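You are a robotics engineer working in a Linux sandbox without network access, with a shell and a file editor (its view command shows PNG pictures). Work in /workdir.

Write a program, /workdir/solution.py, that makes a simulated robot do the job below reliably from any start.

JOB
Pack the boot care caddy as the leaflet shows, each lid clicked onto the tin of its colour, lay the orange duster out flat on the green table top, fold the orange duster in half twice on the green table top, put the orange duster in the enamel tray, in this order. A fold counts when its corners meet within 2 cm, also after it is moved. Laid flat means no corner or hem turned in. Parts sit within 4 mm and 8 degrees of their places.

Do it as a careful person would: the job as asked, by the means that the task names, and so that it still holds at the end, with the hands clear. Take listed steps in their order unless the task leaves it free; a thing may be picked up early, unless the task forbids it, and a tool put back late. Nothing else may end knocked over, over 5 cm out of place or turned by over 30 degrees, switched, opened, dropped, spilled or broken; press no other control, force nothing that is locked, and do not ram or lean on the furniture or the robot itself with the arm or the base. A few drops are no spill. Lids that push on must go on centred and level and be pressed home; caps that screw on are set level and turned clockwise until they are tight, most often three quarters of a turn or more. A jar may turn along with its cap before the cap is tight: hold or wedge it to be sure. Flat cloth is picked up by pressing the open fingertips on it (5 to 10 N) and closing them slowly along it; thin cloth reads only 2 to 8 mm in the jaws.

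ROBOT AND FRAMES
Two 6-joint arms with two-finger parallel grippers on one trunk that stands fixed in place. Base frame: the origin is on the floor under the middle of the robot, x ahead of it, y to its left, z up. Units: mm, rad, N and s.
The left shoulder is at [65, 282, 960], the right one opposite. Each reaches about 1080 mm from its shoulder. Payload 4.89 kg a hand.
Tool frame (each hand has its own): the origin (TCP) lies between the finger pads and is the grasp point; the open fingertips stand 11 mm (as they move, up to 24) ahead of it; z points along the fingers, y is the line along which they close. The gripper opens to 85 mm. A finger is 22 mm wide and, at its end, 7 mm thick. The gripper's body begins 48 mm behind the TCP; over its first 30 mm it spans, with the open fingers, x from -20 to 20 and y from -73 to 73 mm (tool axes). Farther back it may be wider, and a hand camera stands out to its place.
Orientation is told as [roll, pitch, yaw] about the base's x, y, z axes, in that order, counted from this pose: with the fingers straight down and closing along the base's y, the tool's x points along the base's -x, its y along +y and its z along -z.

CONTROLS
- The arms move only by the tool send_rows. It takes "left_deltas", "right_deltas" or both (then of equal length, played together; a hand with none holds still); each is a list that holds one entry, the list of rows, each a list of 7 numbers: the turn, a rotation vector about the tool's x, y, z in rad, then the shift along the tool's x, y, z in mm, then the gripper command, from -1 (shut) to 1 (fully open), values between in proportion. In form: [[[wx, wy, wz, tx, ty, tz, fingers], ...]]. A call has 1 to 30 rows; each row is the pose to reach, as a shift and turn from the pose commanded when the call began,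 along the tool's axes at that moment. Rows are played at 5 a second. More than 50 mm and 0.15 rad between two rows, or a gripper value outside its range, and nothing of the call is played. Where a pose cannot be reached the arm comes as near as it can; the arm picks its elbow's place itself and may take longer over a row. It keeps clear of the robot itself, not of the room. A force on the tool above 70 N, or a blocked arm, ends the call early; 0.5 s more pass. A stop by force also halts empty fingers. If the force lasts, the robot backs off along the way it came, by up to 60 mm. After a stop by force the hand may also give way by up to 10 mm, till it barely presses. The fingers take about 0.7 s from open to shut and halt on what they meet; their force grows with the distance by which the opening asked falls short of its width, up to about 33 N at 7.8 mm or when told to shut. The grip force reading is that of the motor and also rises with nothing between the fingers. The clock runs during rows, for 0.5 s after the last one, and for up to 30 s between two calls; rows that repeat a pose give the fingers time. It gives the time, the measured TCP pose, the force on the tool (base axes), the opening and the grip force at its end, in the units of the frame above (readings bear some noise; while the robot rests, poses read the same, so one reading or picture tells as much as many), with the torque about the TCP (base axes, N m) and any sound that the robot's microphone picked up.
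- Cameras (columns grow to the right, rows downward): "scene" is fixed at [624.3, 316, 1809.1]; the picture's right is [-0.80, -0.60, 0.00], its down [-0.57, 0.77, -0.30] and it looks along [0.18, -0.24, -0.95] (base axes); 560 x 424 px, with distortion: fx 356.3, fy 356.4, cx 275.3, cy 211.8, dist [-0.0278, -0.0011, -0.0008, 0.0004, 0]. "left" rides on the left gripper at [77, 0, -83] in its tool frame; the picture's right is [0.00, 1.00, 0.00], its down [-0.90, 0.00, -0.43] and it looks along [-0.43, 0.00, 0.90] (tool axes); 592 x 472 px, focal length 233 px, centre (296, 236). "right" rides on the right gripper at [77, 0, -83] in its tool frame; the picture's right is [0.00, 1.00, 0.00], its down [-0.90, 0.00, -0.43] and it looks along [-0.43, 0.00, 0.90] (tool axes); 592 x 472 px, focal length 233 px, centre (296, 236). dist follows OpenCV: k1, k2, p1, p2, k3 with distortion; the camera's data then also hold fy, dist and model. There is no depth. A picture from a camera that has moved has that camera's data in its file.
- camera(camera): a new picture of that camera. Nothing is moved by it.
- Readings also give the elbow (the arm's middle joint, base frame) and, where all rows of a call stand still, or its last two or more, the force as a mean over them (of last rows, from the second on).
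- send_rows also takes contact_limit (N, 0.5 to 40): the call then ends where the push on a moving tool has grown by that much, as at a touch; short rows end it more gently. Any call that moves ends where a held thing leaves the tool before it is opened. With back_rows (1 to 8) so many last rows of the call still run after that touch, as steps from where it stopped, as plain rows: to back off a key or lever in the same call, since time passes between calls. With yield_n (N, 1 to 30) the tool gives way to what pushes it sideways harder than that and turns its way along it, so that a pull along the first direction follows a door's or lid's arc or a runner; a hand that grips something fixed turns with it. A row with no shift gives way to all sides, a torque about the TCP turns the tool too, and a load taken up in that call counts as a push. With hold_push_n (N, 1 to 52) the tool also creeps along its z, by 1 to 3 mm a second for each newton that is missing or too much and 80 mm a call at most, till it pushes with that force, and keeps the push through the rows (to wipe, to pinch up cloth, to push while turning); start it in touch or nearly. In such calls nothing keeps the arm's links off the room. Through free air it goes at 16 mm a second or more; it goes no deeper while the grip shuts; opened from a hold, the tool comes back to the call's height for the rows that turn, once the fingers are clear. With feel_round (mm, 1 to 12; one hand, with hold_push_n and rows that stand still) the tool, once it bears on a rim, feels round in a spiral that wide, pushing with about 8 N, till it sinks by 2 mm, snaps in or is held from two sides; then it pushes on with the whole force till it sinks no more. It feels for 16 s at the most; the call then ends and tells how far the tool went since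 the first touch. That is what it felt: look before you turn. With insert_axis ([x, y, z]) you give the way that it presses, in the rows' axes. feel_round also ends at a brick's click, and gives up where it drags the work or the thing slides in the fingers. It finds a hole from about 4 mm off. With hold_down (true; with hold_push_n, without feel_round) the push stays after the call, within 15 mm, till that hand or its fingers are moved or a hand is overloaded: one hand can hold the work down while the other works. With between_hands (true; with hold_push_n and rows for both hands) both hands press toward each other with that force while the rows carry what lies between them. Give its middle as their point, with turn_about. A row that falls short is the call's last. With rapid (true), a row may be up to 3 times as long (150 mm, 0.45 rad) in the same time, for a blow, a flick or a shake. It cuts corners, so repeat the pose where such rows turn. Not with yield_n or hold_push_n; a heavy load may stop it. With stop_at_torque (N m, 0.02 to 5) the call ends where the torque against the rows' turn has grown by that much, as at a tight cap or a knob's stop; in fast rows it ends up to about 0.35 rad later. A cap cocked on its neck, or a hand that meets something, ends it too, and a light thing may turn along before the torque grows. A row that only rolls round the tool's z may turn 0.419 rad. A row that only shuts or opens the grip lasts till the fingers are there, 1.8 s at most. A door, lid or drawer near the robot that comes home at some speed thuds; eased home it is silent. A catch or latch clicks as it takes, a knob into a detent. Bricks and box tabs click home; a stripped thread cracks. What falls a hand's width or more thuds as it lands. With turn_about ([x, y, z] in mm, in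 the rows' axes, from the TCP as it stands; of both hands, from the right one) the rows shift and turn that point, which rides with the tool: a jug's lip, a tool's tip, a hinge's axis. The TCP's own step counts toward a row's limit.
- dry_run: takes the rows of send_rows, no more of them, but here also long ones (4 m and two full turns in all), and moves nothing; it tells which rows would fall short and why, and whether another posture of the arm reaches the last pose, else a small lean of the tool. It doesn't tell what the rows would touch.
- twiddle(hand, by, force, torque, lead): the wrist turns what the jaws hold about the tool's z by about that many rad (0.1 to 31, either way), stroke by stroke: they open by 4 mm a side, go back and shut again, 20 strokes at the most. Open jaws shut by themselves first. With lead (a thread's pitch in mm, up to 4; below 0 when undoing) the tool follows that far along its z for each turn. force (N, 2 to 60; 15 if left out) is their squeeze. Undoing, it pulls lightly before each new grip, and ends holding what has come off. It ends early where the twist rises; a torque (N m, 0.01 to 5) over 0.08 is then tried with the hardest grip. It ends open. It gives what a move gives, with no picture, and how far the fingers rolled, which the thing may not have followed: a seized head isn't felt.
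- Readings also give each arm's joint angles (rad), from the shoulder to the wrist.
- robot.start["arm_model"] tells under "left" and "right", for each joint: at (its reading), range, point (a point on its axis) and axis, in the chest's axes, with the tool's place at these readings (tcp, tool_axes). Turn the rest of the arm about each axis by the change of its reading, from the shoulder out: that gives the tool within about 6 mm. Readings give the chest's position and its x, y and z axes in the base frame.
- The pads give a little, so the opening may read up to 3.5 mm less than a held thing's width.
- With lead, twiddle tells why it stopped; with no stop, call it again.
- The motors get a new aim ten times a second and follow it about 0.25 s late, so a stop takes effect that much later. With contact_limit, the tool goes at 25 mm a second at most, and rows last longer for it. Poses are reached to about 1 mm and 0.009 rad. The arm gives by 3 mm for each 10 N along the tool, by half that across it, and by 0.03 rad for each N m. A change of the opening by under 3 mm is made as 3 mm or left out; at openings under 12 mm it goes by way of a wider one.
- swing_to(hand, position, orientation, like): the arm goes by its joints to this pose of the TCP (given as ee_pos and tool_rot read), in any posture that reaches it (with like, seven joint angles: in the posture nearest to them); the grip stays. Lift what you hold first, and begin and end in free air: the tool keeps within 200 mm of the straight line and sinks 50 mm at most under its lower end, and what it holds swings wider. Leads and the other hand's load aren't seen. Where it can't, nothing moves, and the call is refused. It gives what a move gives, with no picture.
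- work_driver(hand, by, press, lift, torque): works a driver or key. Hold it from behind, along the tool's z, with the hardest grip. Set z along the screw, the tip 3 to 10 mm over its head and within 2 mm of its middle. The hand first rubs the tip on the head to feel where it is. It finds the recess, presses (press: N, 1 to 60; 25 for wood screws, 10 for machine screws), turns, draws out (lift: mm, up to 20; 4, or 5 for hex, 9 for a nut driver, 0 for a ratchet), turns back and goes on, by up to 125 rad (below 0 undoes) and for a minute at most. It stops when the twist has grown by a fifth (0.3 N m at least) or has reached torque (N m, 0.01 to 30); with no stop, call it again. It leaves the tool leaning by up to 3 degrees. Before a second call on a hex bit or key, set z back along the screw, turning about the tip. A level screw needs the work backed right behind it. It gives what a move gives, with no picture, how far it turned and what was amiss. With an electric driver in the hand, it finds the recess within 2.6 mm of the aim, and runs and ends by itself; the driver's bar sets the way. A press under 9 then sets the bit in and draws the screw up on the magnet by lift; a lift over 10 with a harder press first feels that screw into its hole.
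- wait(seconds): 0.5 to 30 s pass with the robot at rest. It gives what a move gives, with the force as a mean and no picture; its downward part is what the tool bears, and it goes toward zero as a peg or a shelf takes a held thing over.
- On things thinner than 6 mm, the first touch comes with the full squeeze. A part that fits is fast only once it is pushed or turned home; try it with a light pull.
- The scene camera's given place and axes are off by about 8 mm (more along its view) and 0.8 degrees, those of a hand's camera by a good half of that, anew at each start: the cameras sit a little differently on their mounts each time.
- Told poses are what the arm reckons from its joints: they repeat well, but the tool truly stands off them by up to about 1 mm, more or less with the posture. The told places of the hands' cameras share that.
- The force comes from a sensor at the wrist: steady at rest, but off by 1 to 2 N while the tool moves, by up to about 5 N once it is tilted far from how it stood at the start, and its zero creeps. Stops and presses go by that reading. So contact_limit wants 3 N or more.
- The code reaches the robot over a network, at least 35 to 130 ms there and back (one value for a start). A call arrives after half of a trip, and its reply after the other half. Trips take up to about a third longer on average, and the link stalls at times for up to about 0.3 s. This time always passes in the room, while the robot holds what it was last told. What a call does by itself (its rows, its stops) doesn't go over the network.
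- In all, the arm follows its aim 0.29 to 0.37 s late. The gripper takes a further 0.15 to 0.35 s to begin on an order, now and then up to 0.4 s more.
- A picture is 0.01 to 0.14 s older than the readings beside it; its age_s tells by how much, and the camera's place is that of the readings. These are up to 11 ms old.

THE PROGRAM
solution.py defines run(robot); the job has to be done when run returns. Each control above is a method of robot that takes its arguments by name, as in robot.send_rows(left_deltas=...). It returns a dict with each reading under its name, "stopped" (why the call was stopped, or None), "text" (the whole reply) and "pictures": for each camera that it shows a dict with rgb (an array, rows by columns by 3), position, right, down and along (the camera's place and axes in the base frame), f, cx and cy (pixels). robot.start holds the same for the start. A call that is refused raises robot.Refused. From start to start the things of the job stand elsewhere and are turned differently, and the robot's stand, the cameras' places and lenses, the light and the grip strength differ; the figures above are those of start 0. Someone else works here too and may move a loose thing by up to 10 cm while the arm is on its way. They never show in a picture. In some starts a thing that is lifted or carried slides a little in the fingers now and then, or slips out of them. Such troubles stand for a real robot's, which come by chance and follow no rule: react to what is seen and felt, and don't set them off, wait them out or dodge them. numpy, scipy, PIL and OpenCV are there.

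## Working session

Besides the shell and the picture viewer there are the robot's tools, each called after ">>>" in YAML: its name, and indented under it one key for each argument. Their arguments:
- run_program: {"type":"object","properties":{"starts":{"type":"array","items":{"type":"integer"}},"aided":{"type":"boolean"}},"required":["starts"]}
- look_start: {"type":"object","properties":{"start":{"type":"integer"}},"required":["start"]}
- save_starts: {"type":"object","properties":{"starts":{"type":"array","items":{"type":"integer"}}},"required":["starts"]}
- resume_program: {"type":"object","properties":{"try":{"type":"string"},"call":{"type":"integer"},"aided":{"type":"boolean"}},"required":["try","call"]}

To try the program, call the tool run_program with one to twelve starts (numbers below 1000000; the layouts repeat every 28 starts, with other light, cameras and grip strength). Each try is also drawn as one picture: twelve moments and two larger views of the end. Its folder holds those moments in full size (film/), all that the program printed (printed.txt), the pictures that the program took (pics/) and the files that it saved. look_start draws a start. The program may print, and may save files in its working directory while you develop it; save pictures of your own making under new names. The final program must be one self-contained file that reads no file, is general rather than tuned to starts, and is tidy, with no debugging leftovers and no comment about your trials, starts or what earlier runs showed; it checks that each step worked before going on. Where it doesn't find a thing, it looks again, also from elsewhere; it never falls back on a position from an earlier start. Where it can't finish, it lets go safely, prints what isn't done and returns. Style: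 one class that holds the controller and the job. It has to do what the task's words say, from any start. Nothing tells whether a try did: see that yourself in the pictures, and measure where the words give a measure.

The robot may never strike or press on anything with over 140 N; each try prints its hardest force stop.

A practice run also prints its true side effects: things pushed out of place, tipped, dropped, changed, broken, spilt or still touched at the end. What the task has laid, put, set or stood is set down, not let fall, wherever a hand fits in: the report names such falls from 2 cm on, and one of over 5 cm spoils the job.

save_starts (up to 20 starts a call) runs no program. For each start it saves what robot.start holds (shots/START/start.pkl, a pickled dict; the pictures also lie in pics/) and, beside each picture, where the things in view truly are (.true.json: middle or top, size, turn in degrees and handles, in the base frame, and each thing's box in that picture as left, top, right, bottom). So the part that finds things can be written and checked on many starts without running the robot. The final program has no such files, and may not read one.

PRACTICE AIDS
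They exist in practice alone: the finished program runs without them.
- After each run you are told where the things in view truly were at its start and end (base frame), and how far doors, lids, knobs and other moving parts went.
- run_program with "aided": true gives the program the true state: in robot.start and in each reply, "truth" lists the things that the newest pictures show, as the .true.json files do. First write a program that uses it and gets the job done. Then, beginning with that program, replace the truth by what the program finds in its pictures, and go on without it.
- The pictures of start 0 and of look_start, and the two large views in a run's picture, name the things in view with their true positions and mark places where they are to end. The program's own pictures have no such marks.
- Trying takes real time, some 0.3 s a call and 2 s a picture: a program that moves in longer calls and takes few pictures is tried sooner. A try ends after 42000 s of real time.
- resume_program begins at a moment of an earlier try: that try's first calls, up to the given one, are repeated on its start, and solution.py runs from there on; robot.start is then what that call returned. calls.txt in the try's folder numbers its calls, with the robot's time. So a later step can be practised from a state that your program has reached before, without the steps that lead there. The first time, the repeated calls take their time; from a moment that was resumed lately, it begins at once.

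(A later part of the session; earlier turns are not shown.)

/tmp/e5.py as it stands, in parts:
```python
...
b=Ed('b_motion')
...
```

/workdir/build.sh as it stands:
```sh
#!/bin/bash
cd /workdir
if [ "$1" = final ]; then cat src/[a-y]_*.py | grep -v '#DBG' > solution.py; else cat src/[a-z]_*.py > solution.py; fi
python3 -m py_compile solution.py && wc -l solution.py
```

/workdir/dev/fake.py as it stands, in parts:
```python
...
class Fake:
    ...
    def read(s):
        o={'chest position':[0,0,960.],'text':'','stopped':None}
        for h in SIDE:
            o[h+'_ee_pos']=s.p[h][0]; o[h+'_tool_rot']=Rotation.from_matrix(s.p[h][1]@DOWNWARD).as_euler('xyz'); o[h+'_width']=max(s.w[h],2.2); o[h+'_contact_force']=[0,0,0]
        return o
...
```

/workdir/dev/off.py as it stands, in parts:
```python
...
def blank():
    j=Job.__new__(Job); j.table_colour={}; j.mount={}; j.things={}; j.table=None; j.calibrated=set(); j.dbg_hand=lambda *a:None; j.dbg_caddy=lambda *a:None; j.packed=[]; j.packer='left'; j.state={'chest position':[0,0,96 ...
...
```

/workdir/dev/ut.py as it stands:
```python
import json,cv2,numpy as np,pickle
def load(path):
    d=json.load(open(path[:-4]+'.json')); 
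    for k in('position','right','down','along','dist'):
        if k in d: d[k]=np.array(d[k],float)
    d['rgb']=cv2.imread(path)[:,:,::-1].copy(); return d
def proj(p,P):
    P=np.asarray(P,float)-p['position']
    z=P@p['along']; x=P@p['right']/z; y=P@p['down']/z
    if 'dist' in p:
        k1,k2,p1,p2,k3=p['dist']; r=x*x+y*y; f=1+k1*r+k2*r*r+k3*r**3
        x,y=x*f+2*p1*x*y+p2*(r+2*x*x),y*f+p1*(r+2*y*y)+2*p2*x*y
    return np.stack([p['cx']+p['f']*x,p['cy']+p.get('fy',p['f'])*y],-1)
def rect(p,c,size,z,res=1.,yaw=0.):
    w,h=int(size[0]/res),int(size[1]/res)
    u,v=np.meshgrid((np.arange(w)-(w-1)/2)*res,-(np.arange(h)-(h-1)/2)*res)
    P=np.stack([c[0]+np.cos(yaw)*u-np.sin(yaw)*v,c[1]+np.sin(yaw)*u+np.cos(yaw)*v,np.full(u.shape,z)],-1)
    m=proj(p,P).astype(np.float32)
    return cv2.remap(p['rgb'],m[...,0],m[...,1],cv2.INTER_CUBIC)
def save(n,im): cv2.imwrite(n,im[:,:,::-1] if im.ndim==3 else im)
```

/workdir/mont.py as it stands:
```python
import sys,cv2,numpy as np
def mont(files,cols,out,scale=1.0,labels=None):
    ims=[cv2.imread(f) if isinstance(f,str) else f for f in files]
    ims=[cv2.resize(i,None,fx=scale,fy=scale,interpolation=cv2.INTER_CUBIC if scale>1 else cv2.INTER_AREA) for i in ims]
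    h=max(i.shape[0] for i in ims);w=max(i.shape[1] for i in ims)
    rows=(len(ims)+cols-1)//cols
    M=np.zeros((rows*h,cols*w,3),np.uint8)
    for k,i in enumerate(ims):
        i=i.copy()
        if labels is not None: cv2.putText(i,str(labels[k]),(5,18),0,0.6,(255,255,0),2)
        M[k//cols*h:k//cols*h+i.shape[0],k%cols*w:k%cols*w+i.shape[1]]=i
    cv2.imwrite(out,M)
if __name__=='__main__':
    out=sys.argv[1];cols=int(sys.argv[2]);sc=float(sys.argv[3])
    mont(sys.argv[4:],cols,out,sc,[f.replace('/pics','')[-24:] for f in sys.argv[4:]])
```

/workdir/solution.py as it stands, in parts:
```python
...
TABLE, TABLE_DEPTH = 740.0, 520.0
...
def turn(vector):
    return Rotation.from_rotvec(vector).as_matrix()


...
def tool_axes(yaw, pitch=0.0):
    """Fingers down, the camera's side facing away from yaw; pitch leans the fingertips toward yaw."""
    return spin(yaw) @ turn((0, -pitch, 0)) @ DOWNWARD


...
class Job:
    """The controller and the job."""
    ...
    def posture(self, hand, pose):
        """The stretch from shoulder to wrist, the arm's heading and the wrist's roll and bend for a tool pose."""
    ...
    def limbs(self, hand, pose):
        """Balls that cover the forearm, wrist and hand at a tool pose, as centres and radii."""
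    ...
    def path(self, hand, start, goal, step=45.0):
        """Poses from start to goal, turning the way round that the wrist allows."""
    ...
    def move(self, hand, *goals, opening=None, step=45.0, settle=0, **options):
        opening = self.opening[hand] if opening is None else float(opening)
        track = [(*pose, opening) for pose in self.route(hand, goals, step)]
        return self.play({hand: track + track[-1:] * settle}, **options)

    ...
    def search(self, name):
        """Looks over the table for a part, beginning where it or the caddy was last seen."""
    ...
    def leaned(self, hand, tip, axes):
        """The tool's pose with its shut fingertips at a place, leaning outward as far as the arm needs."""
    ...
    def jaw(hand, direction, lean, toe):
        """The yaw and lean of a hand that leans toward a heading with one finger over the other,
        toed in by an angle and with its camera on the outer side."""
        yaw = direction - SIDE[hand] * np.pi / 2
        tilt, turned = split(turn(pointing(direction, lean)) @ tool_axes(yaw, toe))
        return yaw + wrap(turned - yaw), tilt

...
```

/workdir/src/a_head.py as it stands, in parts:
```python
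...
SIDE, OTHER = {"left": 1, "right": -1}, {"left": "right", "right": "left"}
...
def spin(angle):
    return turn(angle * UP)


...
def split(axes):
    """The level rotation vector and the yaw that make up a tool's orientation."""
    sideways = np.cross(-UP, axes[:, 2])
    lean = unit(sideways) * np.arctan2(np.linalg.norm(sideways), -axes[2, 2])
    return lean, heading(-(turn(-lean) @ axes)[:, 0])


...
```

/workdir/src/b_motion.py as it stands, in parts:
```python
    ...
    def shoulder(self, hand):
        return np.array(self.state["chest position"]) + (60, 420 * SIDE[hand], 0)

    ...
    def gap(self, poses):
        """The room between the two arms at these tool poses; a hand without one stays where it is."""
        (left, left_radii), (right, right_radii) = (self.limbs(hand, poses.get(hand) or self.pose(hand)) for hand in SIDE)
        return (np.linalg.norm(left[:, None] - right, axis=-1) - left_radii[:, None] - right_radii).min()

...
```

```bash
cd /workdir; grep -B1 "meet the" runs/078_start306/dbg.txt runs/080_start352/dbg.txt runs/087_start371/dbg.txt | cut -c1-260; grep -B1 -A1 "meet the" runs/087_start380/dbg.txt | head -12| cut -c1-260; grep -B1 -A1 "meet the" runs/087_start390/dbg.txt | cut -c1-260 | head -30; python3 - <<'P'
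import pickle,glob
for f in sorted(glob.glob('/workdir/runs/0[78]*_start*/log.pkl')):
    try:
        L=pickle.load(open(f,'rb')); b=L[-1]['extra']['bench']
    except Exception as e: continue
    s=int(f.split('start')[1].split('/')[0].split('_')[0])
    if b is not None and (abs(b.ahead[0])<0.9 or abs(b.edge[1])>150): print(f.split('/')[-2], s%28, b.edge.round(), b.ahead.round(2))
P
```

```text
runs/078_start306/dbg.txt-439 t=879 r=1664 clasped left tip [385.8 134.6 742.6] F [-4.9 -0.9  3.4] w 1.9 | right tip [652.4 135.5 742. ] F [ 0.5 -0.4  5.6] w 1.9 |
runs/078_start306/dbg.txt:   [441 t=888.1] left hand out of reach, approached as far as the arm can: row 22 (row 22: the arm would meet the robot's body; short by 17.0 mm and 0.0 rad)
runs/078_start306/dbg.txt:   [442 t=889.8] left hand out of reach, approached as far as the arm can: row 1 (row 1: the arm would meet the robot's body; short by 14.0 mm and 0.052 rad)
runs/078_start306/dbg.txt:   [443 t=891.0] left hand out of reach, approached as far as the arm can: row 1 (row 1: the arm would meet the robot's body; short by 9.0 mm and 0.017 rad)
--
runs/080_start352/dbg.txt-221 t=360 r=346 righting red lid [(array([468.3, 205. , 759.4]), array([ 48. , -41.8,   0. ])), (array([655.3, 161.8, 774.1]), array([ 36.6, -32.4,   0. ]))] 57.0
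runs/080_start352/dbg.txt:   [222 t=377.1] left hand out of reach, approached as far as the arm can: row 30 (row 30: the arm would meet the robot's body; short by 34.0 mm and 0.052 rad)
runs/080_start352/dbg.txt:   [224 t=380.4] left hand out of reach, approached as far as the arm can: row 1 (row 1: the arm would meet the robot's body; short by 4.0 mm and 0.0 rad)
--
runs/087_start371/dbg.txt-347 t=656 r=1122 clasp {'left': array([584.2,  25.1]), 'right': array([584.1, -92.4])} {'left': 1.25, 'right': 1.25} 44
runs/087_start371/dbg.txt:   [349 t=662.6] left hand out of reach, approached as far as the arm can: row 4 (row 4: the arm would meet the other arm; short by 4.0 mm and 0.0 rad)
316 t=622 r=1009 clasp {'left': array([454.9,  81.1]), 'right': array([570.7,  85.4])} {'left': 1.25, 'right': 1.25} 44
   [317 t=627.6] left hand out of reach, approached as far as the arm can: row 23 (row 23: the arm would meet the robot's body; short by 8.0 mm and 0.052 rad)
   [318 t=628.8] left hand out of reach, approached as far as the arm can: row 2 (row 2: the arm would meet the robot's body; short by 24.0 mm and 0.052 rad)
   [319 t=629.9] left hand out of reach, approached as far as the arm can: row 1 (row 1: the arm would meet the robot's body; short by 5.0 mm and 0.017 rad)
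   [320 t=631.5] left hand out of reach, approached as far as the arm can: row 1 (row 1: the arm would meet the robot's body; short by 27.0 mm and 0.07 rad)
   [321 t=633.0] left hand out of reach, approached as far as the arm can: row 1 (row 1: the arm would meet the robot's body; short by 5.0 mm and 0.017 rad)
   [322 t=634.6] left hand out of reach, approached as far as the arm can: row 1 (row 1: the arm would meet the robot's body; short by 4.0 mm and 0.017 rad)
325 t=640 r=1031 clasped left tip [454.8  81.6 741. ] F [-0.3 -0.9  0.1] w 0.0 | right tip [570.8  85.4 741. ] F [-1.6  0.4 -0.5] w 0.0 |
--
340 t=678 r=1081 clasp {'left': array([451.9,  81.1]), 'right': array([569. ,  85.4])} {'left': 1.25, 'right': 1.25} 44
   [341 t=683.6] left hand out of reach, approached as far as the arm can: row 23 (row 23: the arm would meet the robot's body; short by 8.0 mm and 0.052 rad)
   [342 t=684.8] left hand out of reach, approached as far as the arm can: row 2 (row 2: the arm would meet the robot's body; short by 23.0 mm and 0.035 rad)
238 t=442 r=599 clasped left tip [404.9 134.  741.1] F [ 1.4 -1.8 -0.3] w 1.6 | right tip [668.3 136.1 741. ] F [ 0.9  4.7 -1.2] w 1.6 |
   [240 t=451.6] left hand out of reach, approached as far as the arm can: row 24 (row 24: the arm would meet the robot's body; short by 9.0 mm and 0.052 rad)
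   [241 t=453.3] left hand out of reach, approached as far as the arm can: row 1 (row 1: the arm would meet the robot's body; short by 10.0 mm and 0.052 rad)
   [242 t=454.4] left hand out of reach, approached as far as the arm can: row 1 (row 1: the arm would meet the robot's body; short by 8.0 mm and 0.017 rad)
246 t=464 r=646 CLOTH area 64826 centre [550.3 246.6] cut True open 0.77 top 748.0 [[694, 119, 665], [697, 354, 743], [405, 360, 741], [406, 132, 669]] @ 246
--
325 t=637 r=945 clasp {'left': array([475.1, 131. ]), 'right': array([596.1, 135.9])} {'left': 1.25, 'right': 1.25} 44
   [326 t=642.6] left hand out of reach, approached as far as the arm can: row 23 (row 23: the arm would meet the robot's body; short by 4.0 mm and 0.017 rad)
   [327 t=643.8] left hand out of reach, approached as far as the arm can: row 2 (row 2: the arm would meet the robot's body; short by 23.0 mm and 0.035 rad)
   [328 t=644.9] left hand out of reach, approached as far as the arm can: row 1 (row 1: the arm would meet the robot's body; short by 6.0 mm and 0.017 rad)
   [329 t=646.5] left hand out of reach, approached as far as the arm can: row 1 (row 1: the arm would meet the robot's body; short by 27.0 mm and 0.07 rad)
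   [330 t=648.1] left hand out of reach, approached as far as the arm can: row 1 (row 1: the arm would meet the robot's body; short by 5.0 mm and 0.017 rad)
   [331 t=650.0] left hand out of reach, approached as far as the arm can: row 1 (row 1: the arm would meet the robot's body; short by 10.0 mm and 0.017 rad)
   [332 t=651.8] left hand out of reach, approached as far as the arm can: row 2 (row 2: the arm would meet the robot's body; short by 18.0 mm and 0.035 rad)
334 t=656 r=973 clasped left tip [475.5 131.1 741.4] F [ 2.1 -0.6 -0.1] w 0.0 | right tip [595.7 136.3 740.5] F [ 1.2  3.8 -1. ] w 0.0 |
--
382 t=766 r=1138 clasped left tip [398.4 134.  742.7] F [ 2.4 -0.1  4.5] w 2.3 | right tip [667.5 135.9 742.4] F [1.  4.  1.2] w 2.3 |
   [384 t=775.5] left hand out of reach, approached as far as the arm can: row 23 (row 23: the arm would meet the robot's body; short by 10.0 mm and 0.052 rad)
   [385 t=777.2] left hand out of reach, approached as far as the arm can: row 1 (row 1: the arm would meet the robot's body; short by 13.0 mm and 0.07 rad)
   [386 t=778.4] left hand out of reach, approached as far as the arm can: row 1 (row 1: the arm would meet the robot's body; short by 8.0 mm and 0.017 rad)
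390 t=788 r=1192 CLOTH area 45005 centre [535.2 283.4] cut False open 0.52 top 748.0 [[392, 198, 741], [394, 199, 743], [689, 222, 743], [688, 223, 741]] @ 390
--
468 t=979 r=1690 clasped left tip [396.8 133.4 742.6] F [2.4 1.2 3.8] w 1.6 | right tip [664.8 136.1 741.8] F [0.8 4.2 1.8] w 1.6 |
   [470 t=988.8] left hand out of reach, approached as far as the arm can: row 23 (row 23: the arm would meet the robot's body; short by 10.0 mm and 0.052 rad)
   [471 t=990.5] left hand out of reach, approached as far as the arm can: row 1 (row 1: the arm would meet the robot's body; short by 13.0 mm and 0.07 rad)
   [472 t=991.6] left hand out of reach, approached as far as the arm can: row 1 (row 1: the arm would meet the robot's body; short by 8.0 mm and 0.017 rad)
476 t=1001 r=1738 CLOTH area 63589 centre [538.1 246.5] cut False open 0.75 top 757.0 [[676, 364, 741], [388, 339, 757], [403, 135, 653], [689, 132, 671]] @ 476
071_start278 26 [548. 140.] [-0.  1.]
078_start306 26 [520. 140.] [0. 1.]
087_start380 16 [512.  90.] [0. 1.]
087_start390 26 [536. 140.] [-0.  1.]
```

```bash
cd /workdir; ./build.sh; cat >> solution.py <<'P'
def fresh(j):
    j.move('right',(np.array([400,-700,1050.]),tool_axes(0)))
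    def pose(x,y,z,lean,toe):
        yaw,tilt=j.jaw('left',np.pi/2,lean,toe); return j.leaned('left',np.array([x,y,TABLE+z]),turn(tilt)@tool_axes(yaw))
    j.move('left',pose(560,0,200,1.0,0.1))
    def dry(p):
        o,f=j.pose('left')
        r=j.robot.r.dry_run(left_deltas=[[[*Rotation.from_matrix(f.T@p[1]).as_rotvec().tolist(),*((p[0]-o)@f).tolist(),0.5]]])
        return r['text']
    print(dry(pose(455,40,-10,1.25,0.56))[:400]); print(dry(pose(555,40,-10,1.25,0.2))[:400])
    for lean in (1.25,1.1):
      for y in (40,90):
        for x in (370,410,450,490,530,570):
            out=[]
            for toe in (0,0.14,0.28,0.35,0.42,0.49,0.56):
                t=dry(pose(x,y,-10,lean,toe)); m=re.search(r'short by ([\d.]+)',t)
                out.append(('B' if 'body' in t else 'x')+m[1] if m else '.')
            print(lean,y,x,*out, np.round(j.posture('left',pose(x,y,-10,lean,0.42)),2).tolist())
P
python3 -m py_compile solution.py
```

```text
2504 solution.py
```

>>> run_program:
  starts: [380]
  aided: true

```text
start 380: the program ran to its end; ended at 25 s after 172 calls; force stops 0; side effects: none; picture: runs/088_start380/film.png
truly, at the start (base frame, mm): boot care caddy middle [390.0, 502.0, 753.0], turned 174.0 degrees; black polish tin middle [329.0, 377.0, 757.0], turned -131.0 degrees; red polish tin middle [705.0, 268.0, 757.0], turned -172.0 degrees; green polish tin middle [361.0, 247.0, 757.0], turned -103.0 degrees; black shoe brush middle [572.0, 257.0, 757.0], turned 99.0 degrees; yellow shoe brush middle [359.0, 309.0, 757.0], turned -3.0 degrees; leather oil bottle middle [648.0, 386.0, 777.0], turned -17.0 degrees; black tin lid middle [447.0, 171.0, 746.0], turned -31.0 degrees; red tin lid middle [318.0, 157.0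, 746.0], turned 13.0 degrees; green tin lid middle [472.0, 321.0, 746.0], turned -122.0 degrees; orange duster middle [1020.0, 445.0, 762.0], its own corners [[944.0, 520.0, 744.0], [1028.0, 547.0, 751.0], [1024.0, 371.0, 762.0], [937.0, 374.0, 745.0]], 25% lying open; green table top top [960.0, 350.0, 740.0], turned 0.0 degrees; tray top [923.0, 227.0, 744.0], turned 7.0 degrees; leaflet middle [495.0, 684.0, 873.0], turned 0.0 degrees
truly, at the end (base frame, mm): boot care caddy middle [390.0, 502.0, 753.0], turned 174.0 degrees; black polish tin middle [329.0, 377.0, 757.0], turned -131.0 degrees; red polish tin middle [705.0, 268.0, 757.0], turned -172.0 degrees; green polish tin middle [361.0, 247.0, 757.0], turned -103.0 degrees; black shoe brush middle [572.0, 257.0, 757.0], turned 99.0 degrees; yellow shoe brush middle [359.0, 309.0, 757.0], turned -3.0 degrees; leather oil bottle middle [648.0, 386.0, 777.0], turned -17.0 degrees; black tin lid middle [447.0, 171.0, 746.0], turned -31.0 degrees; red tin lid middle [318.0, 157.0, 746.0], turned 13.0 degrees; green tin lid middle [472.0, 321.0, 746.0], turned -122.0 degrees; orange duster middle [1020.0, 445.0, 762.0], its own corners [[944.0, 520.0, 744.0], [1028.0, 547.0, 751.0], [1024.0, 371.0, 762.0], [937.0, 374.0, 745.0]], 25% lying open; green table top top [960.0, 350.0, 740.0], turned 0.0 degrees; tray top [923.0, 227.0, 744.0], turned 7.0 degrees
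left hand would fall short: row 1 (row 1: the arm would meet the robot's body; short by 72.0 mm and 0.157 rad; no clear posture reaches the last pose from here; it does with the tool turned by [-0.157, 0.157, 0.14] rad about the base axes)
every row is in reach
1.25 40 370 . . . . . . . [586.24, -1.04, -1.31, 1.41]
1.25 40 410 . . . . . . B53.0 [597.22, -0.99, -1.27, 1.42]
1.25 40 450 . . . . . B37.0 B71.0 [610.11, -0.94, -1.22, 1.44]
1.25 40 490 . . . . B20.0 B56.0 B78.0 [624.78, -0.89, -1.17, 1.45]
1.25 40 530 . . . . B41.0 B64.0 B83.0 [641.11, -0.85, -1.12, 1.46]
1.25 40 570 . . . B23.0 B52.0 B72.0 B89.0 [659.0, -0.81, -1.06, 1.48]
1.25 90 370 . . . . . . B61.0 [535.9, -1.0, -1.28, 1.54]
1.25 90 410 . . . . . B47.0 B85.0 [547.52, -0.94, -1.22, 1.56]
1.25 90 450 . . . . B33.0 B69.0 B92.0 [561.12, -0.89, -1.17, 1.59]
1.25 90 490 . . . B17.0 B53.0 B78.0 B97.0 [576.59, -0.84, -1.11, 1.61]
1.25 90 530 . . . B37.0 B64.0 B83.0 B100.0 [593.8, -0.8, -1.05, 1.64]
1.25 90 570 . . B19.0 B50.0 B72.0 B91.0 B104.0 [612.66, -0.76, -0.98, 1.66]
1.1 40 370 . . . . . . . [552.86, -1.03, -1.2, 1.65]
1.1 40 410 . . . . . . B34.0 [563.92, -0.98, -1.14, 1.68]
1.1 40 450 . . . . . B14.0 B50.0 [577.08, -0.93, -1.08, 1.71]
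1.1 40 490 . . . . . B32.0 B60.0 [592.26, -0.88, -1.02, 1.74]
1.1 40 530 . . . . B14.0 B44.0 B67.0 [609.36, -0.83, -0.96, 1.76]
1.1 40 570 . . . . B29.0 B55.0 B74.0 [628.3, -0.79, -0.89, 1.78]
1.1 90 370 . . . . . . B39.0 [502.14, -0.99, -1.15, 1.79]
1.1 90 410 . . . . . B21.0 B59.0 [514.01, -0.93, -1.09, 1.83]
1.1 90 450 . . . . . B41.0 B71.0 [528.16, -0.88, -1.02, 1.87]
1.1 90 490 . . . . B23.0 B55.0 B79.0 [544.5, -0.83, -0.95, 1.9]
1.1 90 530 . . . B4.0 B38.0 B65.0 B84.0 [562.93, -0.78, -0.88, 1.94]
1.1 90 570 . . . B22.0 B51.0 B73.0 B92.0 [583.35, -0.74, -0.8, 1.97]
```

```bash
cd /workdir; cat dev/off.py | head -60; cat > dev/t59.py <<'P'
import sys; sys.path.insert(0,'/workdir')
from solution import *
import solution
class R: start={'chest position':[0,0,960]}
j=Job(R())
def pose(x,y,z,lean,toe):
    yaw,tilt=j.jaw('left',np.pi/2,lean,toe); return j.leaned('left',np.array([x,y,TABLE+z]),turn(tilt)@tool_axes(yaw))
for l in open('/workdir/runs/088_start380/printed.txt').read().splitlines()[2:]:
    w=l.split(); lean,y,x=map(float,w[:3]); out=[]
    for toe,s in zip((0,0.14,0.28,0.35,0.42,0.49,0.56),w[3:]):
        c,r=j.limbs('left',pose(x,y,-10,lean,toe))
        fore=np.linspace(c[0],c[7],40)
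        g=np.linalg.norm(fore[:,None]-c[24:],axis=-1)-46-r[24:]
        out.append(f'{s[:3]}:{g.min():.0f}/{g.min(0).argmin()}')
    print(lean,y,x,*out)
P
python3 dev/t59.py
```

```text
import sys,json,pickle,glob,time,numpy as np,cv2
sys.path.insert(0,'/workdir/dev'); sys.path.insert(0,'/workdir')
from ut import load
from mont import mont
np.set_printoptions(precision=2,suppress=True,linewidth=200)
src=''.join(open(f).read() for f in sorted(glob.glob('/workdir/src/[a-y]_*.py')))
exec(compile(src,'sol','exec'),globals())
NAMES={'boot care caddy':'wooden caddy','black polish tin':'black tin','red polish tin':'red tin','green polish tin':'green tin','black tin lid':'black lid','red tin lid':'red lid','green tin lid':'green lid','black shoe brush':'black brush','yellow shoe brush':'yellow brush','leather oil bottle':'oil bottle'}
def truth(s):
    T={}
    for c in ['scene','left','right']:
        for t in json.load(open(f'/workdir/shots/{s}/pics/000_{c}.true.json'))['things']: T[NAMES.get(t['name'],t['name'])]=t
    return T
CAM=np.array([[0,1,0],[-0.9024,0,-0.4309],[-0.4309,0,0.9024]]).T
def blank():
    j=Job.__new__(Job); j.table_colour={}; j.mount={}; j.things={}; j.table=None; j.calibrated=set(); j.dbg_hand=lambda *a:None; j.dbg_caddy=lambda *a:None; j.packed=[]; j.packer='left'; j.state={'chest position':[0,0,960.]}; return j
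def getview(j,path,width=85):
    p=load(path); cam=path[:-4].split('_')[-1]
    A=np.array([p['right'],p['down'],p['along']]).T; R=A@CAM.T; pos=p['position']-R@LENS
    j.pose=lambda h:(pos,R); j.width=lambda h:width
    return j.prepare(cam,p)
def draw(j,view,fits,scale=1,mask=True):
    im=np.ascontiguousarray(np.asarray(view.lens['rgb'])[:,:,::-1]); im=cv2.resize(im,None,fx=scale,fy=scale,interpolation=cv2.INTER_CUBIC)
    if mask:
        cs,_=cv2.findContours(cv2.resize((view.free<.5).astype(np.uint8),None,fx=scale,fy=scale),cv2.RETR_LIST,cv2.CHAIN_APPROX_SIMPLE); cv2.drawContours(im,cs,-1,(255,0,255),1)
    for n,f in fits.items():
        if f is None: continue
        px=(j.project(view,f.pose[0]+f.local@f.pose[1].T)+.5)*scale-.5
        for q in px: cv2.circle(im,tuple(np.round(q*16).astype(int)),8,(255,255,0),-1,cv2.LINE_AA,4)
        cv2.putText(im,f'{n} {f.support:.2f}',tuple((px.mean(0)+[-30,-15*scale]).astype(int)),0,.4,(0,0,255),1)
    return im
def replay(run):
    L=pickle.load(open(f'/workdir/runs/{run}/log.pkl','rb'))
    fs=[f for f in sorted(glob.glob(f'/workdir/runs/{run}/pics/*.png'),key=lambda f:int(f.split('/')[-1].split('_')[0])) if not f.split('/')[-1].startswith('000_')]
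    assert len(fs)>=len(L),(len(fs),len(L))
    for e,f in zip(L,fs): e['file']=f
    return {e['call']:e for e in L}
def restore(e,mount=None):
    j=blank(); j.mount=dict(mount or e['mount']); j.things=dict(e['things']); j.calibrated=set(j.mount); j.packed=list(e['packed']); j.table=e['table']; j.table_colour=dict(e['colour'])
    j.pose=lambda h:e['hands'][h][:2]; j.width=lambda h:e['hands'][h][2]
    return j,j.prepare(e['camera'],load(e['file']))
def tpose(t,n):
    return np.array(t['centre'])-UP*SIZE[shape_of(n)][2]/2,spin(np.radians(t['yaw']))
1.25 40.0 370.0 .:51/4 .:45/4 .:39/4 .:37/4 .:33/5 .:30/5 .:26/5
1.25 40.0 410.0 .:48/4 .:43/4 .:37/4 .:34/5 .:30/5 .:27/5 B53:24/5
1.25 40.0 450.0 .:46/4 .:40/4 .:34/5 .:31/5 .:27/5 B37:24/5 B71:21/5
1.25 40.0 490.0 .:44/4 .:38/4 .:32/5 .:28/5 B20:25/5 B56:22/5 B78:19/5
1.25 40.0 530.0 .:42/4 .:36/4 .:29/5 .:26/5 B41:23/5 B64:20/5 B83:17/5
1.25 40.0 570.0 .:40/4 .:34/5 .:27/5 B23:24/5 B52:21/5 B72:18/5 B89:16/5
1.25 90.0 370.0 .:48/4 .:43/4 .:37/4 .:34/5 .:31/5 .:27/5 B61:24/5
1.25 90.0 410.0 .:46/4 .:40/4 .:34/5 .:31/5 .:28/5 B47:24/5 B85:21/5
1.25 90.0 450.0 .:44/4 .:38/4 .:32/5 .:28/5 B33:25/5 B69:22/5 B92:19/5
1.25 90.0 490.0 .:42/4 .:36/4 .:29/5 B17:26/5 B53:23/5 B78:20/5 B97:17/5
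1.25 90.0 530.0 .:40/4 .:34/5 .:27/5 B37:24/5 B64:21/5 B83:18/5 B10:16/5
1.25 90.0 570.0 .:38/4 .:32/5 B19:25/5 B50:22/5 B72:19/5 B91:17/5 B10:15/5
1.1 40.0 370.0 .:52/3 .:47/4 .:41/4 .:38/4 .:36/5 .:32/5 .:29/5
1.1 40.0 410.0 .:50/4 .:45/4 .:39/4 .:36/4 .:33/5 .:29/5 B34:26/5
1.1 40.0 450.0 .:48/4 .:43/4 .:37/4 .:34/5 .:30/5 B14:27/5 B50:24/5
1.1 40.0 490.0 .:46/4 .:41/4 .:35/5 .:32/5 .:28/5 B32:25/5 B60:22/5
1.1 40.0 530.0 .:45/4 .:39/4 .:33/5 .:30/5 B14:26/5 B44:24/5 B67:21/5
1.1 40.0 570.0 .:43/4 .:38/4 .:31/5 .:28/5 B29:25/5 B55:22/5 B74:20/5
1.1 90.0 370.0 .:50/4 .:45/4 .:39/4 .:37/4 .:33/5 .:30/5 B39:27/5
1.1 90.0 410.0 .:48/4 .:42/4 .:37/4 .:34/5 .:31/5 B21:27/5 B59:24/5
1.1 90.0 450.0 .:46/4 .:40/4 .:35/5 .:31/5 .:28/5 B41:25/5 B71:22/5
1.1 90.0 490.0 .:44/4 .:39/4 .:33/5 .:29/5 B23:26/5 B55:23/5 B79:21/5
1.1 90.0 530.0 .:42/4 .:37/4 .:31/5 B4.:28/5 B38:25/5 B65:22/5 B84:20/5
1.1 90.0 570.0 .:41/4 .:35/5 .:29/5 B22:26/5 B51:23/5 B73:21/5 B92:19/5
```

```bash
cd /workdir; cat >> dev/t59.py <<'P'
print()
def info(p):
    c,r=j.limbs('left',p); fore=np.linspace(c[0],c[7],40); upper=np.linspace(j.shoulder('left'),c[0],40)
    g=np.linalg.norm(fore[:,None]-c[24:],axis=-1)-46-r[24:]
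    u=np.linalg.norm(upper[:,None]-c[8:],axis=-1)-55-r[8:]
    po=j.posture('left',p)
    return f'lat {p[1][:,2]@spin(po[1])[:,1]:.2f} body {g[:,:8].min():.0f} fing {g[:,8:16].min():.0f} cam {g[:,16:].min():.0f} upper {u.min():.0f} post {np.round(po,2).tolist()}'
for a in [(410,40,-10,1.25,.49),(410,40,-10,1.25,.56),(570,90,-10,1.25,.14),(570,90,-10,1.25,.28),(530,90,-10,1.1,.35),(370,90,-10,1.1,.49),(370,90,-10,1.1,.56),
  (405,319,16,0,.28),(405,360,12,-.28,.28),(405,370,12,-.35,.28),(386,370,12,-.35,.28),(405,396,14,-.2,.28),(405,408,40,0,.28)]:
    print(a,info(pose(*a)))
P
python3 dev/t59.py | tail -14
```

```text
(410, 40, -10, 1.25, 0.49) lat 0.85 body 27 fing 58 cam 61 upper 289 post [581.98, -1.01, -1.25, 1.49]
(410, 40, -10, 1.25, 0.56) lat 0.87 body 24 fing 53 cam 56 upper 289 post [565.85, -1.02, -1.23, 1.56]
(570, 90, -10, 1.25, 0.14) lat 0.80 body 32 fing 64 cam 65 upper 289 post [687.09, -0.71, -1.16, 1.24]
(570, 90, -10, 1.25, 0.28) lat 0.86 body 25 fing 54 cam 53 upper 289 post [651.83, -0.73, -1.09, 1.43]
(530, 90, -10, 1.1, 0.35) lat 0.84 body 28 fing 58 cam 51 upper 289 post [581.15, -0.77, -0.93, 1.82]
(370, 90, -10, 1.1, 0.49) lat 0.82 body 30 fing 62 cam 62 upper 272 post [487.68, -1.01, -1.13, 1.86]
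(370, 90, -10, 1.1, 0.56) lat 0.85 body 27 fing 57 cam 56 upper 267 post [472.62, -1.02, -1.11, 1.94]
(405, 319, 16, 0, 0.28) lat -0.03 body 65 fing 178 cam 115 upper 47 post [162.59, 0.12, 0.12, 3.27]
(405, 360, 12, -0.28, 0.28) lat -0.37 body 62 fing 218 cam 137 upper 26 post [139.78, 0.55, 0.49, 3.11]
(405, 370, 12, -0.35, 0.28) lat -0.43 body 62 fing 225 cam 141 upper 28 post [142.5, 0.65, 0.59, 3.01]
(386, 370, 12, -0.35, 0.28) lat -0.43 body 62 fing 226 cam 140 upper 9 post [121.92, 0.7, 0.65, 2.99]
(405, 396, 14, -0.2, 0.28) lat -0.31 body 63 fing 213 cam 131 upper 28 post [142.31, 0.61, 0.56, 3.09]
(405, 408, 40, 0, 0.28) lat -0.13 body 66 fing 193 cam 116 upper 34 post [148.81, 0.47, 0.45, 3.08]
```

```bash
cd /workdir; dev/sum.sh 078_start306 071_start278; python3 - <<'P'
import json,glob,numpy as np
seen={}
for d in sorted(glob.glob('/workdir/shots/*')):
    s=int(d.split('/')[-1])
    if s%28 in seen: continue
    T={}
    for c in ['scene','left','right']:
        for t in json.load(open(f'{d}/pics/000_{c}.true.json'))['things']: T[t['name']]=t
    seen[s%28]=1
    g=lambda k:next(((np.round((t.get('centre') or t.get('top'))[:2]).astype(int).tolist(),round(t.get('yaw',0))) for n,t in T.items() if k in n),None)
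    print(s%28,s,'caddy',g('caddy'),'tray',g('tray'),'duster',g('duster'),'table',g('table'))
P
ls runs | grep -E "^0(7[5-9]|8[0-9])" | sed 's/.*start//' | awk '{print $1%28}' | sort -n | uniq -c | tr '\n' ';'
```

```text
071_start278 [180:D0 0.26] p6.3 p3.1/3.1 p3.6/3.1 p3.6/2.3 p2.7/2.1 SPREAD [250:D0 0.64] comb(-77) comb(-1) [287:D0 0.62] comb(-39) comb(-38) comb(2) [334:D0 0.83] comb(-2) [353:D0 0.39] p6.3 p2.3/6.7 p2.3/2.1 SPREAD [395:D0 0.71] comb(4) !not to be seen<finish_duster,see_duster>x2 

078_start306 [171:D0 0.26] p3.2 p3.2/3.5 p1.6/3.2 p1.6/2.4 SPREAD [224:D0 0.49] wipe(67) wipe(11) !get at the duster<wipe,draw_in,glide,touch_down> [236:D0 0.56] wipe(102) wipe(10) !get at the duster<wipe,draw_in,glide,touch_down> [248:D0 0.64] turn_over(-171) turn_over(-79) turn_over(1) c1.9/0.0 !corners were not caught<smooth,turn_over,raise_hem,clasp> [294:D0 0.64] turn_over(3) c1.9/0.0 !corners were not caught<smooth,turn_over,raise_hem,clasp> [320:D0 0.55] p1.9/25.9 p1.9/2.7 p0.0/2.4 p2.4/2.4 SPREAD [368:D0 0.85] [378:D0 0.89] [388:D0 0.92] !get at the duster<flatten,draw_in,glide,touch_down> [392:D0 0.92] !get at the duster<flatten,draw_in,glide,touch_down> [396:D0 0.92] !get at the duster<flatten,draw_in,glide,touch_down> [400:D0 0.92] turn_over(-86) turn_over(-2) c1.9/1.9 [449:D0 0.71] [461:D0 0.82] [475:D0 0.95] [491:D0 1.0] [507:D1 0.99 min283 top9] c1.9/1.9 [542:D0 0.5] turn_over(0) turn_over(1)x2 [580:D0 0.5] p5.1/0.0 p2.4/3.2 p2.4/1.9 SPREAD [622:D0 0.86] 

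0 0 caddy ([956, 351], -92) tray ([726, -229], -95) duster ([941, -319], 0) table ([850, -210], -90)
1 1 caddy ([957, 293], -122) tray ([727, -347], -91) duster ([938, -393], 0) table ([850, -260], -90)
10 10 caddy ([946, 277], -75) tray ([754, -398], -92) duster ([931, -355], 0) table ([850, -260], -90)
4 1012 caddy ([916, 132], 87) tray ([723, -375], -84) duster ([950, -398], 0) table ([850, -260], -90)
11 11 caddy ([917, 186], -92) tray ([739, -307], -99) duster ([939, -324], 0) table ([850, -260], -90)
12 12 caddy ([952, 210], 72) tray ([731, -286], -80) duster ([955, -353], 0) table ([850, -260], -90)
13 13 caddy ([950, 309], 76) tray ([727, -242], -91) duster ([942, -294], 0) table ([850, -210], -90)
14 14 caddy ([928, 141], 104) tray ([745, -221], -105) duster ([956, -359], 0) table ([850, -260], -90)
15 15 caddy ([933, 289], -93) tray ([747, -314], -87) duster ([942, -343], 0) table ([850, -260], -90)
16 16 caddy ([390, 502], 174) tray ([923, 227], 7) duster ([1020, 445], 0) table ([960, 350], 0)
17 17 caddy ([926, 202], -94) tray ([754, -312], -93) duster ([961, -448], 0) table ([850, -360], -90)
18 18 caddy ([959, 300], 64) tray ([731, -315], -78) duster ([953, -384], 0) table ([850, -260], -90)
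19 19 caddy ([969, 362], -78) tray ([715, -183], -97) duster ([943, -335], 0) table ([850, -210], -90)
2 2 caddy ([942, 282], 109) tray ([740, -289], -97) duster ([952, -349], 0) table ([850, -260], -90)
20 20 caddy ([971, 286], 82) tray ([713, -315], -88) duster ([958, -383], 0) table ([850, -260], -90)
21 21 caddy ([971, 293], 71) tray ([728, -339], -95) duster ([937, -371], 0) table ([850, -260], -90)
22 22 caddy ([951, 247], 68) tray ([719, -243], -82) duster ([942, -341], 0) table ([850, -260], -90)
23 23 caddy ([935, 182], -89) tray ([727, -310], -95) duster ([938, -355], 0) table ([850, -260], -90)
24 24 caddy ([979, 297], 106) tray ([732, -331], -99) duster ([948, -381], 0) table ([850, -260], -90)
25 25 caddy ([924, 208], 80) tray ([738, -380], -86) duster ([938, -340], 0) table ([850, -260], -90)
26 26 caddy ([447, 510], -149) tray ([957, 314], 0) duster ([970, 499], 0) table ([910, 400], 0)
27 27 caddy ([917, 233], -90) tray ([725, -390], -91) duster ([942, -393], 0) table ([850, -310], -90)
3 3 caddy ([936, 190], 76) tray ([717, -239], -96) duster ([950, -360], 0) table ([850, -260], -90)
5 5 caddy ([938, 215], 73) tray ([729, -257], -106) duster ([930, -335], 0) table ([850, -260], -90)
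6 6 caddy ([951, 167], 83) tray ([738, -353], -104) duster ([952, -366], 0) table ([850, -260], -90)
7 7 caddy ([920, 197], -87) tray ([746, -376], -81) duster ([951, -336], 0) table ([850, -260], -90)
8 8 caddy ([949, 327], 96) tray ([721, -296], -94) duster ([934, -309], 0) table ([850, -210], -90)
9 9 caddy ([966, 296], -71) tray ([737, -313], -79) duster ([943, -376], 0) table ([850, -260], -90)
      2 0;      3 1;      2 2;      1 3;      2 4;      3 6;      3 7;      1 9;      3 10;      2 11;      2 13;      1 14;     10 16;      3 19;      3 21;      1 22;      1 23;      3 26;
```

```bash
cd /workdir; cat dev/fake.py | head -50; cat dev/t28.py | head -50; cat > dev/t60.py <<'P'
import sys; sys.path.insert(0,'/workdir/dev')
from off import *
j=blank()
def pose(h,x,y,z,lean,toe):
    yaw,tilt=j.jaw(h,np.pi/2,lean,toe); return j.leaned(h,np.array([x,y,TABLE+z]),turn(tilt)@tool_axes(yaw))
def lat(h,p): return SIDE[h]*p[1][:,2]@spin(j.posture(h,p)[1])[:,1]
for ex,ey in ((512,90),(536,140),(480,140)):
  for half,st in ((132,(44,44)),(58,(44,0))):
    for tl,tr in ((.56,-.1),(.28,-.1),(.35,.15),(.25,.25),(.15,.35),(0.,.25)):
        out=[]
        for dy,z,lean,s in ((-42,-10,1.25,1),(0,-10,1.25,1),(-38,304,.1,0),(222,137,0,0),(142,66,.7,0),(70,16,1.0,0),(236,12,-.35,0)):
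            P={'left':pose('left',ex-half+s*st[0],ey+dy,z,lean,tl),'right':pose('right',ex+half-s*st[1],ey+dy,z,lean,tr)}
            rl=np.degrees(np.arccos(np.clip(P['right'][1][:,2]@(lambda y,t:turn(t)@tool_axes(y))(*j.jaw('right',np.pi/2,lean,tr))[:,2],-1,1)))
            out.append(f"g{j.gap(P):.0f} l{lat('left',P['left'])*100:.0f} r{j.posture('left',P['left'])[0]:.0f} R{rl:.0f} |")
        print(ex,ey,half,tl,tr,*out)
P
python3 dev/t60.py
```

```text
from off import *
class Fake:
    class Refused(Exception): pass
    def __init__(s,e):
        s.p={h:e['hands'][h][:2] for h in SIDE}; s.w={h:85. for h in SIDE}; s.rows=0; s.calls=0; s.gap=1e9; s.reach=0; s.start=s.read()
    def read(s):
        o={'chest position':[0,0,960.],'text':'','stopped':None}
        for h in SIDE:
            o[h+'_ee_pos']=s.p[h][0]; o[h+'_tool_rot']=Rotation.from_matrix(s.p[h][1]@DOWNWARD).as_euler('xyz'); o[h+'_width']=max(s.w[h],2.2); o[h+'_contact_force']=[0,0,0]
        return o
    def send_rows(s,**k):
        s.calls+=1; tr={}
        for h in SIDE:
            if h+'_deltas' not in k: continue
            P,A=s.p[h]; rows=k[h+'_deltas'][0]; tr[h]=[]
            for n,r in enumerate(rows):
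                q=P+A@r[3:6],A@turn(r[:3])
                d,a=np.linalg.norm(q[0]-s.p[h][0]),Rotation.from_matrix(q[1].T@s.p[h][1]).magnitude()
                if d>50 or a>0.15: raise s.Refused(f'{h} row {n+1} {d:.0f} {a:.2f}')
                s.p[h]=q; s.w[h]=(r[6]+1)*42.5; tr[h].append(q)
                if not s.j.reaches(h,q,-3): s.bad.add((h,s.calls,int(round(s.j.posture(h,q)[0],-1)),*np.round(s.j.posture(h,q)[2:],1).tolist()))
        s.rows+=len(rows)
        s.gap=min(s.gap,min(s.j.gap({**s.p,**{h:t[n] for h,t in tr.items()}}) for n in range(len(rows))))
        return s.read()
def ground(j):
    pl=j.grid((700,0),900,4); loc=pl@j.table.axes[:2,:2]
    bare=np.all((loc>j.table.low)&(loc<j.table.high),-1)
    for n in (CADDY,TRAY):
        p,a=j.things[n]; bare&=distance_to(shape_of(n),(np.dstack([pl,0*bare+TABLE+9])-p)@a)>0
    clear=bare|(loc[...,1]<j.table.low[1]+12)&(loc[...,1]>j.table.low[1]-200)
    j.ground=pl,*(4*(ndimage.distance_transform_edt(f)-ndimage.distance_transform_edt(~f)) for f in (bare,clear))
def entry(run,call=None):
    L=pickle.load(open(f'/workdir/runs/{run}/log.pkl','rb')); e=[x for x in L if call in (None,x['call'])][-1]
    e['extra']['ground']=L[-1]['extra'].get('ground'); return e
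def rig(e,verbose=False):
    f=Fake(e); j=Job(f); f.j=j; f.bad=set()
    j.mount=dict(e['mount']); j.things=dict(e['things']); j.calibrated=set(j.mount); j.packed=list(e['packed']); j.table=e['table']; j.table_colour=dict(e['colour'])
    j.bench=e['extra']['bench']; j.duster=e['extra']['duster']; j.ground=e['extra'].get('ground')
    j.bench.facing=snap(heading(j.bench.centre),heading(j.bench.ahead))
    if j.ground is None: ground(j)
    for n in('dbg2','dbg_cloth','dbg_spots','dbg_hang','dbg_round','dbg_raw','P'): setattr(j,n,lambda *a:None)
    if verbose: j.P=lambda *a:print('   ',*a)
    j.look=lambda c:None
    return j,f,None
def sheet(centre,depth,width,yaw):
    c=np.array([(-1,-1),(1,-1),(1,1),(-1,1),(-1,-1)])*(depth/2,width/2)@spin(yaw)[:2,:2].T+centre
    rim=np.concatenate([np.linspace(a,b,int(np.linalg.norm(b-a)),endpoint=False) for a,b in zip(c,c[1:])])
    return SimpleNamespace(rim=rim,area=depth*width,cut=False,view=None,centre=np.array(centre,float))
def trial(name,j,f,fn):
    f.rows=f.calls=0; f.gap=1e9; f.bad=set(); t=time.time()
from fake import *
import os
rng=np.random.default_rng(int(sys.argv[1]) if sys.argv[1:] else 0)
for run in sorted(os.listdir('/workdir/runs')):
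    if not run.startswith('058_'): continue
    e=entry(run)
    if e['extra']['bench'] is None: continue
    j,f,_=rig(e); b=j.bench; a=heading(b.ahead); j.dbg_peek=lambda *a:None
    j.P=lambda *a:a[0] in('dodge',) and print('    ',*a)
    f.p={h:(at(j.shoulder(h)+(400,0,0),TABLE+290),tool_axes(0)) for h in SIDE}; j.state.update(f.read())
    s=int(run.split('start')[1])%28
    j.duster=np.array(truth(s)['orange duster']['centre'][:2])
    def sil(v,c,level=2):
        if not j.pinched: return sheet(j.duster,160,160,rng.random()*6)
        t=j.tip(list(j.pinched)[0])[:2]; c=c[:2]+rng.normal(size=2)*35; u=unit(c-t)
        return sheet(c-100*u,141,141,heading(u)+np.pi/4+rng.normal()*.2)
    j.silhouette=sil
    trial(f'{run} {s}',j,f,lambda:(j.flatten(j.see_duster()),j.see_duster()))
    trial('      after',j,f,lambda:(j.put_down(),j.see_duster())) if j.pinched else 0
512 90 132 0.56 -0.1 g102 l88 r561 R0 | g116 l90 r518 R0 | g158 l45 r418 R0 | g171 l-8 r118 R5 | g175 l76 r254 R0 | g176 l86 r379 R0 | g144 l-57 r29 R20 |
512 90 132 0.28 -0.1 g49 l77 r623 R0 | g65 l79 r583 R0 | g110 l25 r474 R0 | g129 l-3 r200 R5 | g129 l66 r318 R0 | g130 l74 r441 R0 | g115 l-43 r110 R20 |
512 90 132 0.35 0.15 g92 l80 r609 R0 | g96 l82 r568 R0 | g189 l30 r460 R0 | g183 l-4 r180 R14 | g194 l69 r301 R0 | g186 l78 r426 R0 | g169 l-46 r88 R28 |
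512 90 132 0.25 0.25 g88 l75 r629 R0 | g98 l77 r589 R0 | g195 l23 r480 R0 | g184 l-3 r209 R18 | g196 l65 r325 R0 | g186 l73 r447 R0 | g177 l-41 r120 R32 |
512 90 132 0.15 0.35 g83 l70 r648 R0 | g93 l73 r609 R0 | g196 l17 r500 R0 | g183 l-1 r238 R21 | g196 l61 r348 R0 | g188 l69 r468 R0 | g183 l-37 r152 R35 |
512 90 132 0.0 0.25 g39 l62 r673 R0 | g31 l65 r635 R0 | g132 l8 r528 R0 | g138 l0 r279 R18 | g133 l54 r383 R0 | g122 l61 r497 R0 | g147 l-31 r200 R32 |
512 90 58 0.56 -0.1 g22 l92 r583 R0 | g22 l93 r541 R0 | g44 l41 r445 R0 | g66 l-5 r179 R0 | g66 l75 r298 R0 | g66 l88 r406 R0 | g54 l-51 r127 R11 |
512 90 58 0.28 -0.1 g-20 l81 r654 R0 | g-9 l83 r615 R0 | g-10 l24 r506 R0 | g23 l-2 r259 R0 | g15 l67 r362 R0 | g16 l78 r475 R0 | g26 l-41 r193 R11 |
512 90 58 0.35 0.15 g-6 l84 r638 R0 | g2 l86 r598 R0 | g58 l28 r491 R0 | g67 l-3 r239 R4 | g66 l69 r345 R0 | g56 l81 r458 R0 | g55 l-44 r174 R19 |
512 90 58 0.25 0.25 g6 l80 r661 R0 | g-3 l82 r622 R0 | g58 l22 r513 R0 | g64 l-2 r268 R8 | g61 l66 r370 R0 | g48 l77 r482 R0 | g53 l-40 r202 R22 |
512 90 58 0.15 0.35 g25 l75 r682 R0 | g13 l77 r645 R0 | g58 l16 r535 R0 | g61 l-1 r297 R11 | g56 l63 r395 R0 | g43 l73 r505 R0 | g52 l-37 r231 R26 |
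512 90 58 0.0 0.25 g-56 l67 r711 R0 | g-73 l70 r675 R0 | g-3 l9 r566 R0 | g36 l0 r340 R8 | g0 l57 r432 R0 | g-18 l66 r538 R0 | g28 l-32 r277 R22 |
536 140 132 0.56 -0.1 g116 l91 r517 R0 | g126 l93 r474 R0 | g162 l40 r390 R0 | g151 l-21 r120 R17 | g179 l74 r225 R0 | g182 l88 r337 R0 | g119 l-59 r58 R34 |
536 140 132 0.28 -0.1 g65 l81 r585 R0 | g77 l83 r545 R0 | g113 l23 r452 R0 | g120 l-8 r207 R17 | g133 l68 r288 R0 | g137 l78 r403 R0 | g107 l-43 r143 R34 |
536 140 132 0.35 0.15 g97 l84 r569 R0 | g107 l86 r529 R0 | g192 l27 r436 R0 | g173 l-11 r186 R25 | g198 l70 r271 R0 | g192 l81 r386 R0 | g157 l-47 r121 R41 |
536 140 132 0.25 0.25 g98 l79 r592 R0 | g99 l82 r552 R0 | g193 l22 r458 R1 | g178 l-7 r216 R29 | g199 l67 r296 R0 | g190 l77 r410 R0 | g170 l-41 r152 R45 |
536 140 132 0.15 0.35 g100 l75 r612 R0 | g104 l77 r574 R0 | g182 l16 r480 R6 | g182 l-4 r245 R32 | g198 l63 r321 R0 | g190 l73 r433 R0 | g177 l-36 r184 R48 |
536 140 132 0.0 0.25 g31 l67 r641 R0 | g31 l70 r604 R0 | g131 l9 r511 R1 | g145 l0 r288 R29 | g137 l58 r359 R0 | g127 l67 r466 R0 | g151 l-30 r230 R45 |
536 140 58 0.56 -0.1 g22 l94 r542 R0 | g22 l95 r501 R0 | g49 l36 r422 R0 | g59 l-15 r187 R7 | g66 l72 r279 R0 | g66 l89 r375 R0 | g42 l-55 r152 R24 |
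536 140 58 0.28 -0.1 g-8 l85 r620 R0 | g-5 l87 r582 R0 | g-4 l22 r488 R0 | g26 l-6 r270 R7 | g19 l68 r342 R0 | g22 l81 r442 R0 | g16 l-42 r222 R24 |
536 140 58 0.35 0.15 g3 l87 r602 R0 | g17 l89 r563 R0 | g62 l25 r472 R0 | g58 l-8 r249 R15 | g71 l69 r324 R0 | g63 l84 r425 R0 | g48 l-45 r202 R31 |
536 140 58 0.25 0.25 g-3 l83 r627 R0 | g-0 l85 r589 R0 | g62 l20 r496 R0 | g55 l-5 r279 R19 | g66 l67 r349 R0 | g54 l80 r450 R0 | g47 l-41 r231 R34 |
536 140 58 0.15 0.35 g12 l79 r651 R0 | g1 l81 r614 R0 | g61 l16 r519 R0 | g53 l-3 r308 R22 | g60 l64 r375 R0 | g47 l77 r475 R0 | g47 l-37 r260 R37 |
536 140 58 0.0 0.25 g-73 l72 r683 R0 | g-67 l75 r648 R0 | g1 l9 r553 R0 | g30 l0 r352 R19 | g6 l60 r415 R0 | g-9 l70 r512 R0 | g24 l-31 r306 R34 |
480 140 132 0.56 -0.1 g120 l88 r502 R0 | g126 l90 r458 R0 | g165 l44 r373 R0 | g170 l-32 r98 R10 | g183 l76 r191 R0 | g186 l86 r317 R0 | g146 l-59 r38 R26 |
480 140 132 0.28 -0.1 g70 l77 r563 R0 | g81 l79 r522 R0 | g117 l25 r430 R0 | g132 l-10 r168 R10 | g138 l67 r254 R0 | g141 l75 r379 R0 | g123 l-42 r84 R26 |
480 140 132 0.35 0.15 g99 l80 r549 R0 | g112 l82 r507 R0 | g194 l29 r416 R0 | g188 l-14 r149 R18 | g201 l69 r237 R0 | g195 l78 r364 R0 | g177 l-47 r61 R33 |
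480 140 132 0.25 0.25 g98 l76 r569 R0 | g101 l78 r528 R0 | g200 l23 r436 R0 | g192 l-9 r177 R21 | g202 l66 r261 R0 | g193 l74 r385 R0 | g187 l-41 r94 R36 |
480 140 132 0.15 0.35 g90 l71 r587 R0 | g102 l73 r548 R0 | g202 l17 r456 R0 | g194 l-5 r204 R24 | g201 l62 r286 R0 | g191 l70 r405 R0 | g186 l-35 r127 R39 |
480 140 132 0.0 0.25 g30 l63 r612 R0 | g34 l66 r574 R0 | g137 l8 r484 R0 | g150 l0 r245 R21 | g140 l57 r321 R0 | g130 l63 r435 R0 | g161 l-28 r174 R36 |
480 140 58 0.56 -0.1 g22 l92 r522 R0 | g22 l93 r480 R0 | g53 l39 r397 R0 | g65 l-19 r135 R1 | g66 l74 r237 R0 | g66 l88 r345 R0 | g50 l-58 r82 R17 |
480 140 58 0.28 -0.1 g-5 l82 r593 R0 | g-5 l84 r554 R0 | g1 l23 r460 R0 | g30 l-7 r221 R1 | g24 l68 r301 R0 | g27 l79 r412 R0 | g22 l-43 r162 R17 |
480 140 58 0.35 0.15 g7 l85 r577 R0 | g24 l87 r536 R0 | g65 l27 r444 R0 | g64 l-10 r200 R9 | g72 l70 r283 R0 | g69 l82 r395 R0 | g54 l-46 r141 R25 |
480 140 58 0.25 0.25 g-3 l80 r600 R0 | g4 l83 r561 R0 | g65 l21 r467 R0 | g62 l-6 r230 R12 | g70 l67 r308 R0 | g59 l78 r419 R0 | g53 l-41 r171 R28 |
480 140 58 0.15 0.35 g8 l76 r621 R0 | g-1 l78 r583 R0 | g64 l16 r489 R0 | g59 l-4 r260 R15 | g64 l64 r334 R0 | g50 l74 r443 R0 | g52 l-37 r202 R30 |
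480 140 58 0.0 0.25 g-74 l68 r650 R0 | g-58 l71 r614 R0 | g5 l9 r521 R0 | g36 l0 r303 R12 | g12 l59 r372 R0 | g-3 l68 r476 R0 | g29 l-30 r249 R28 |
```

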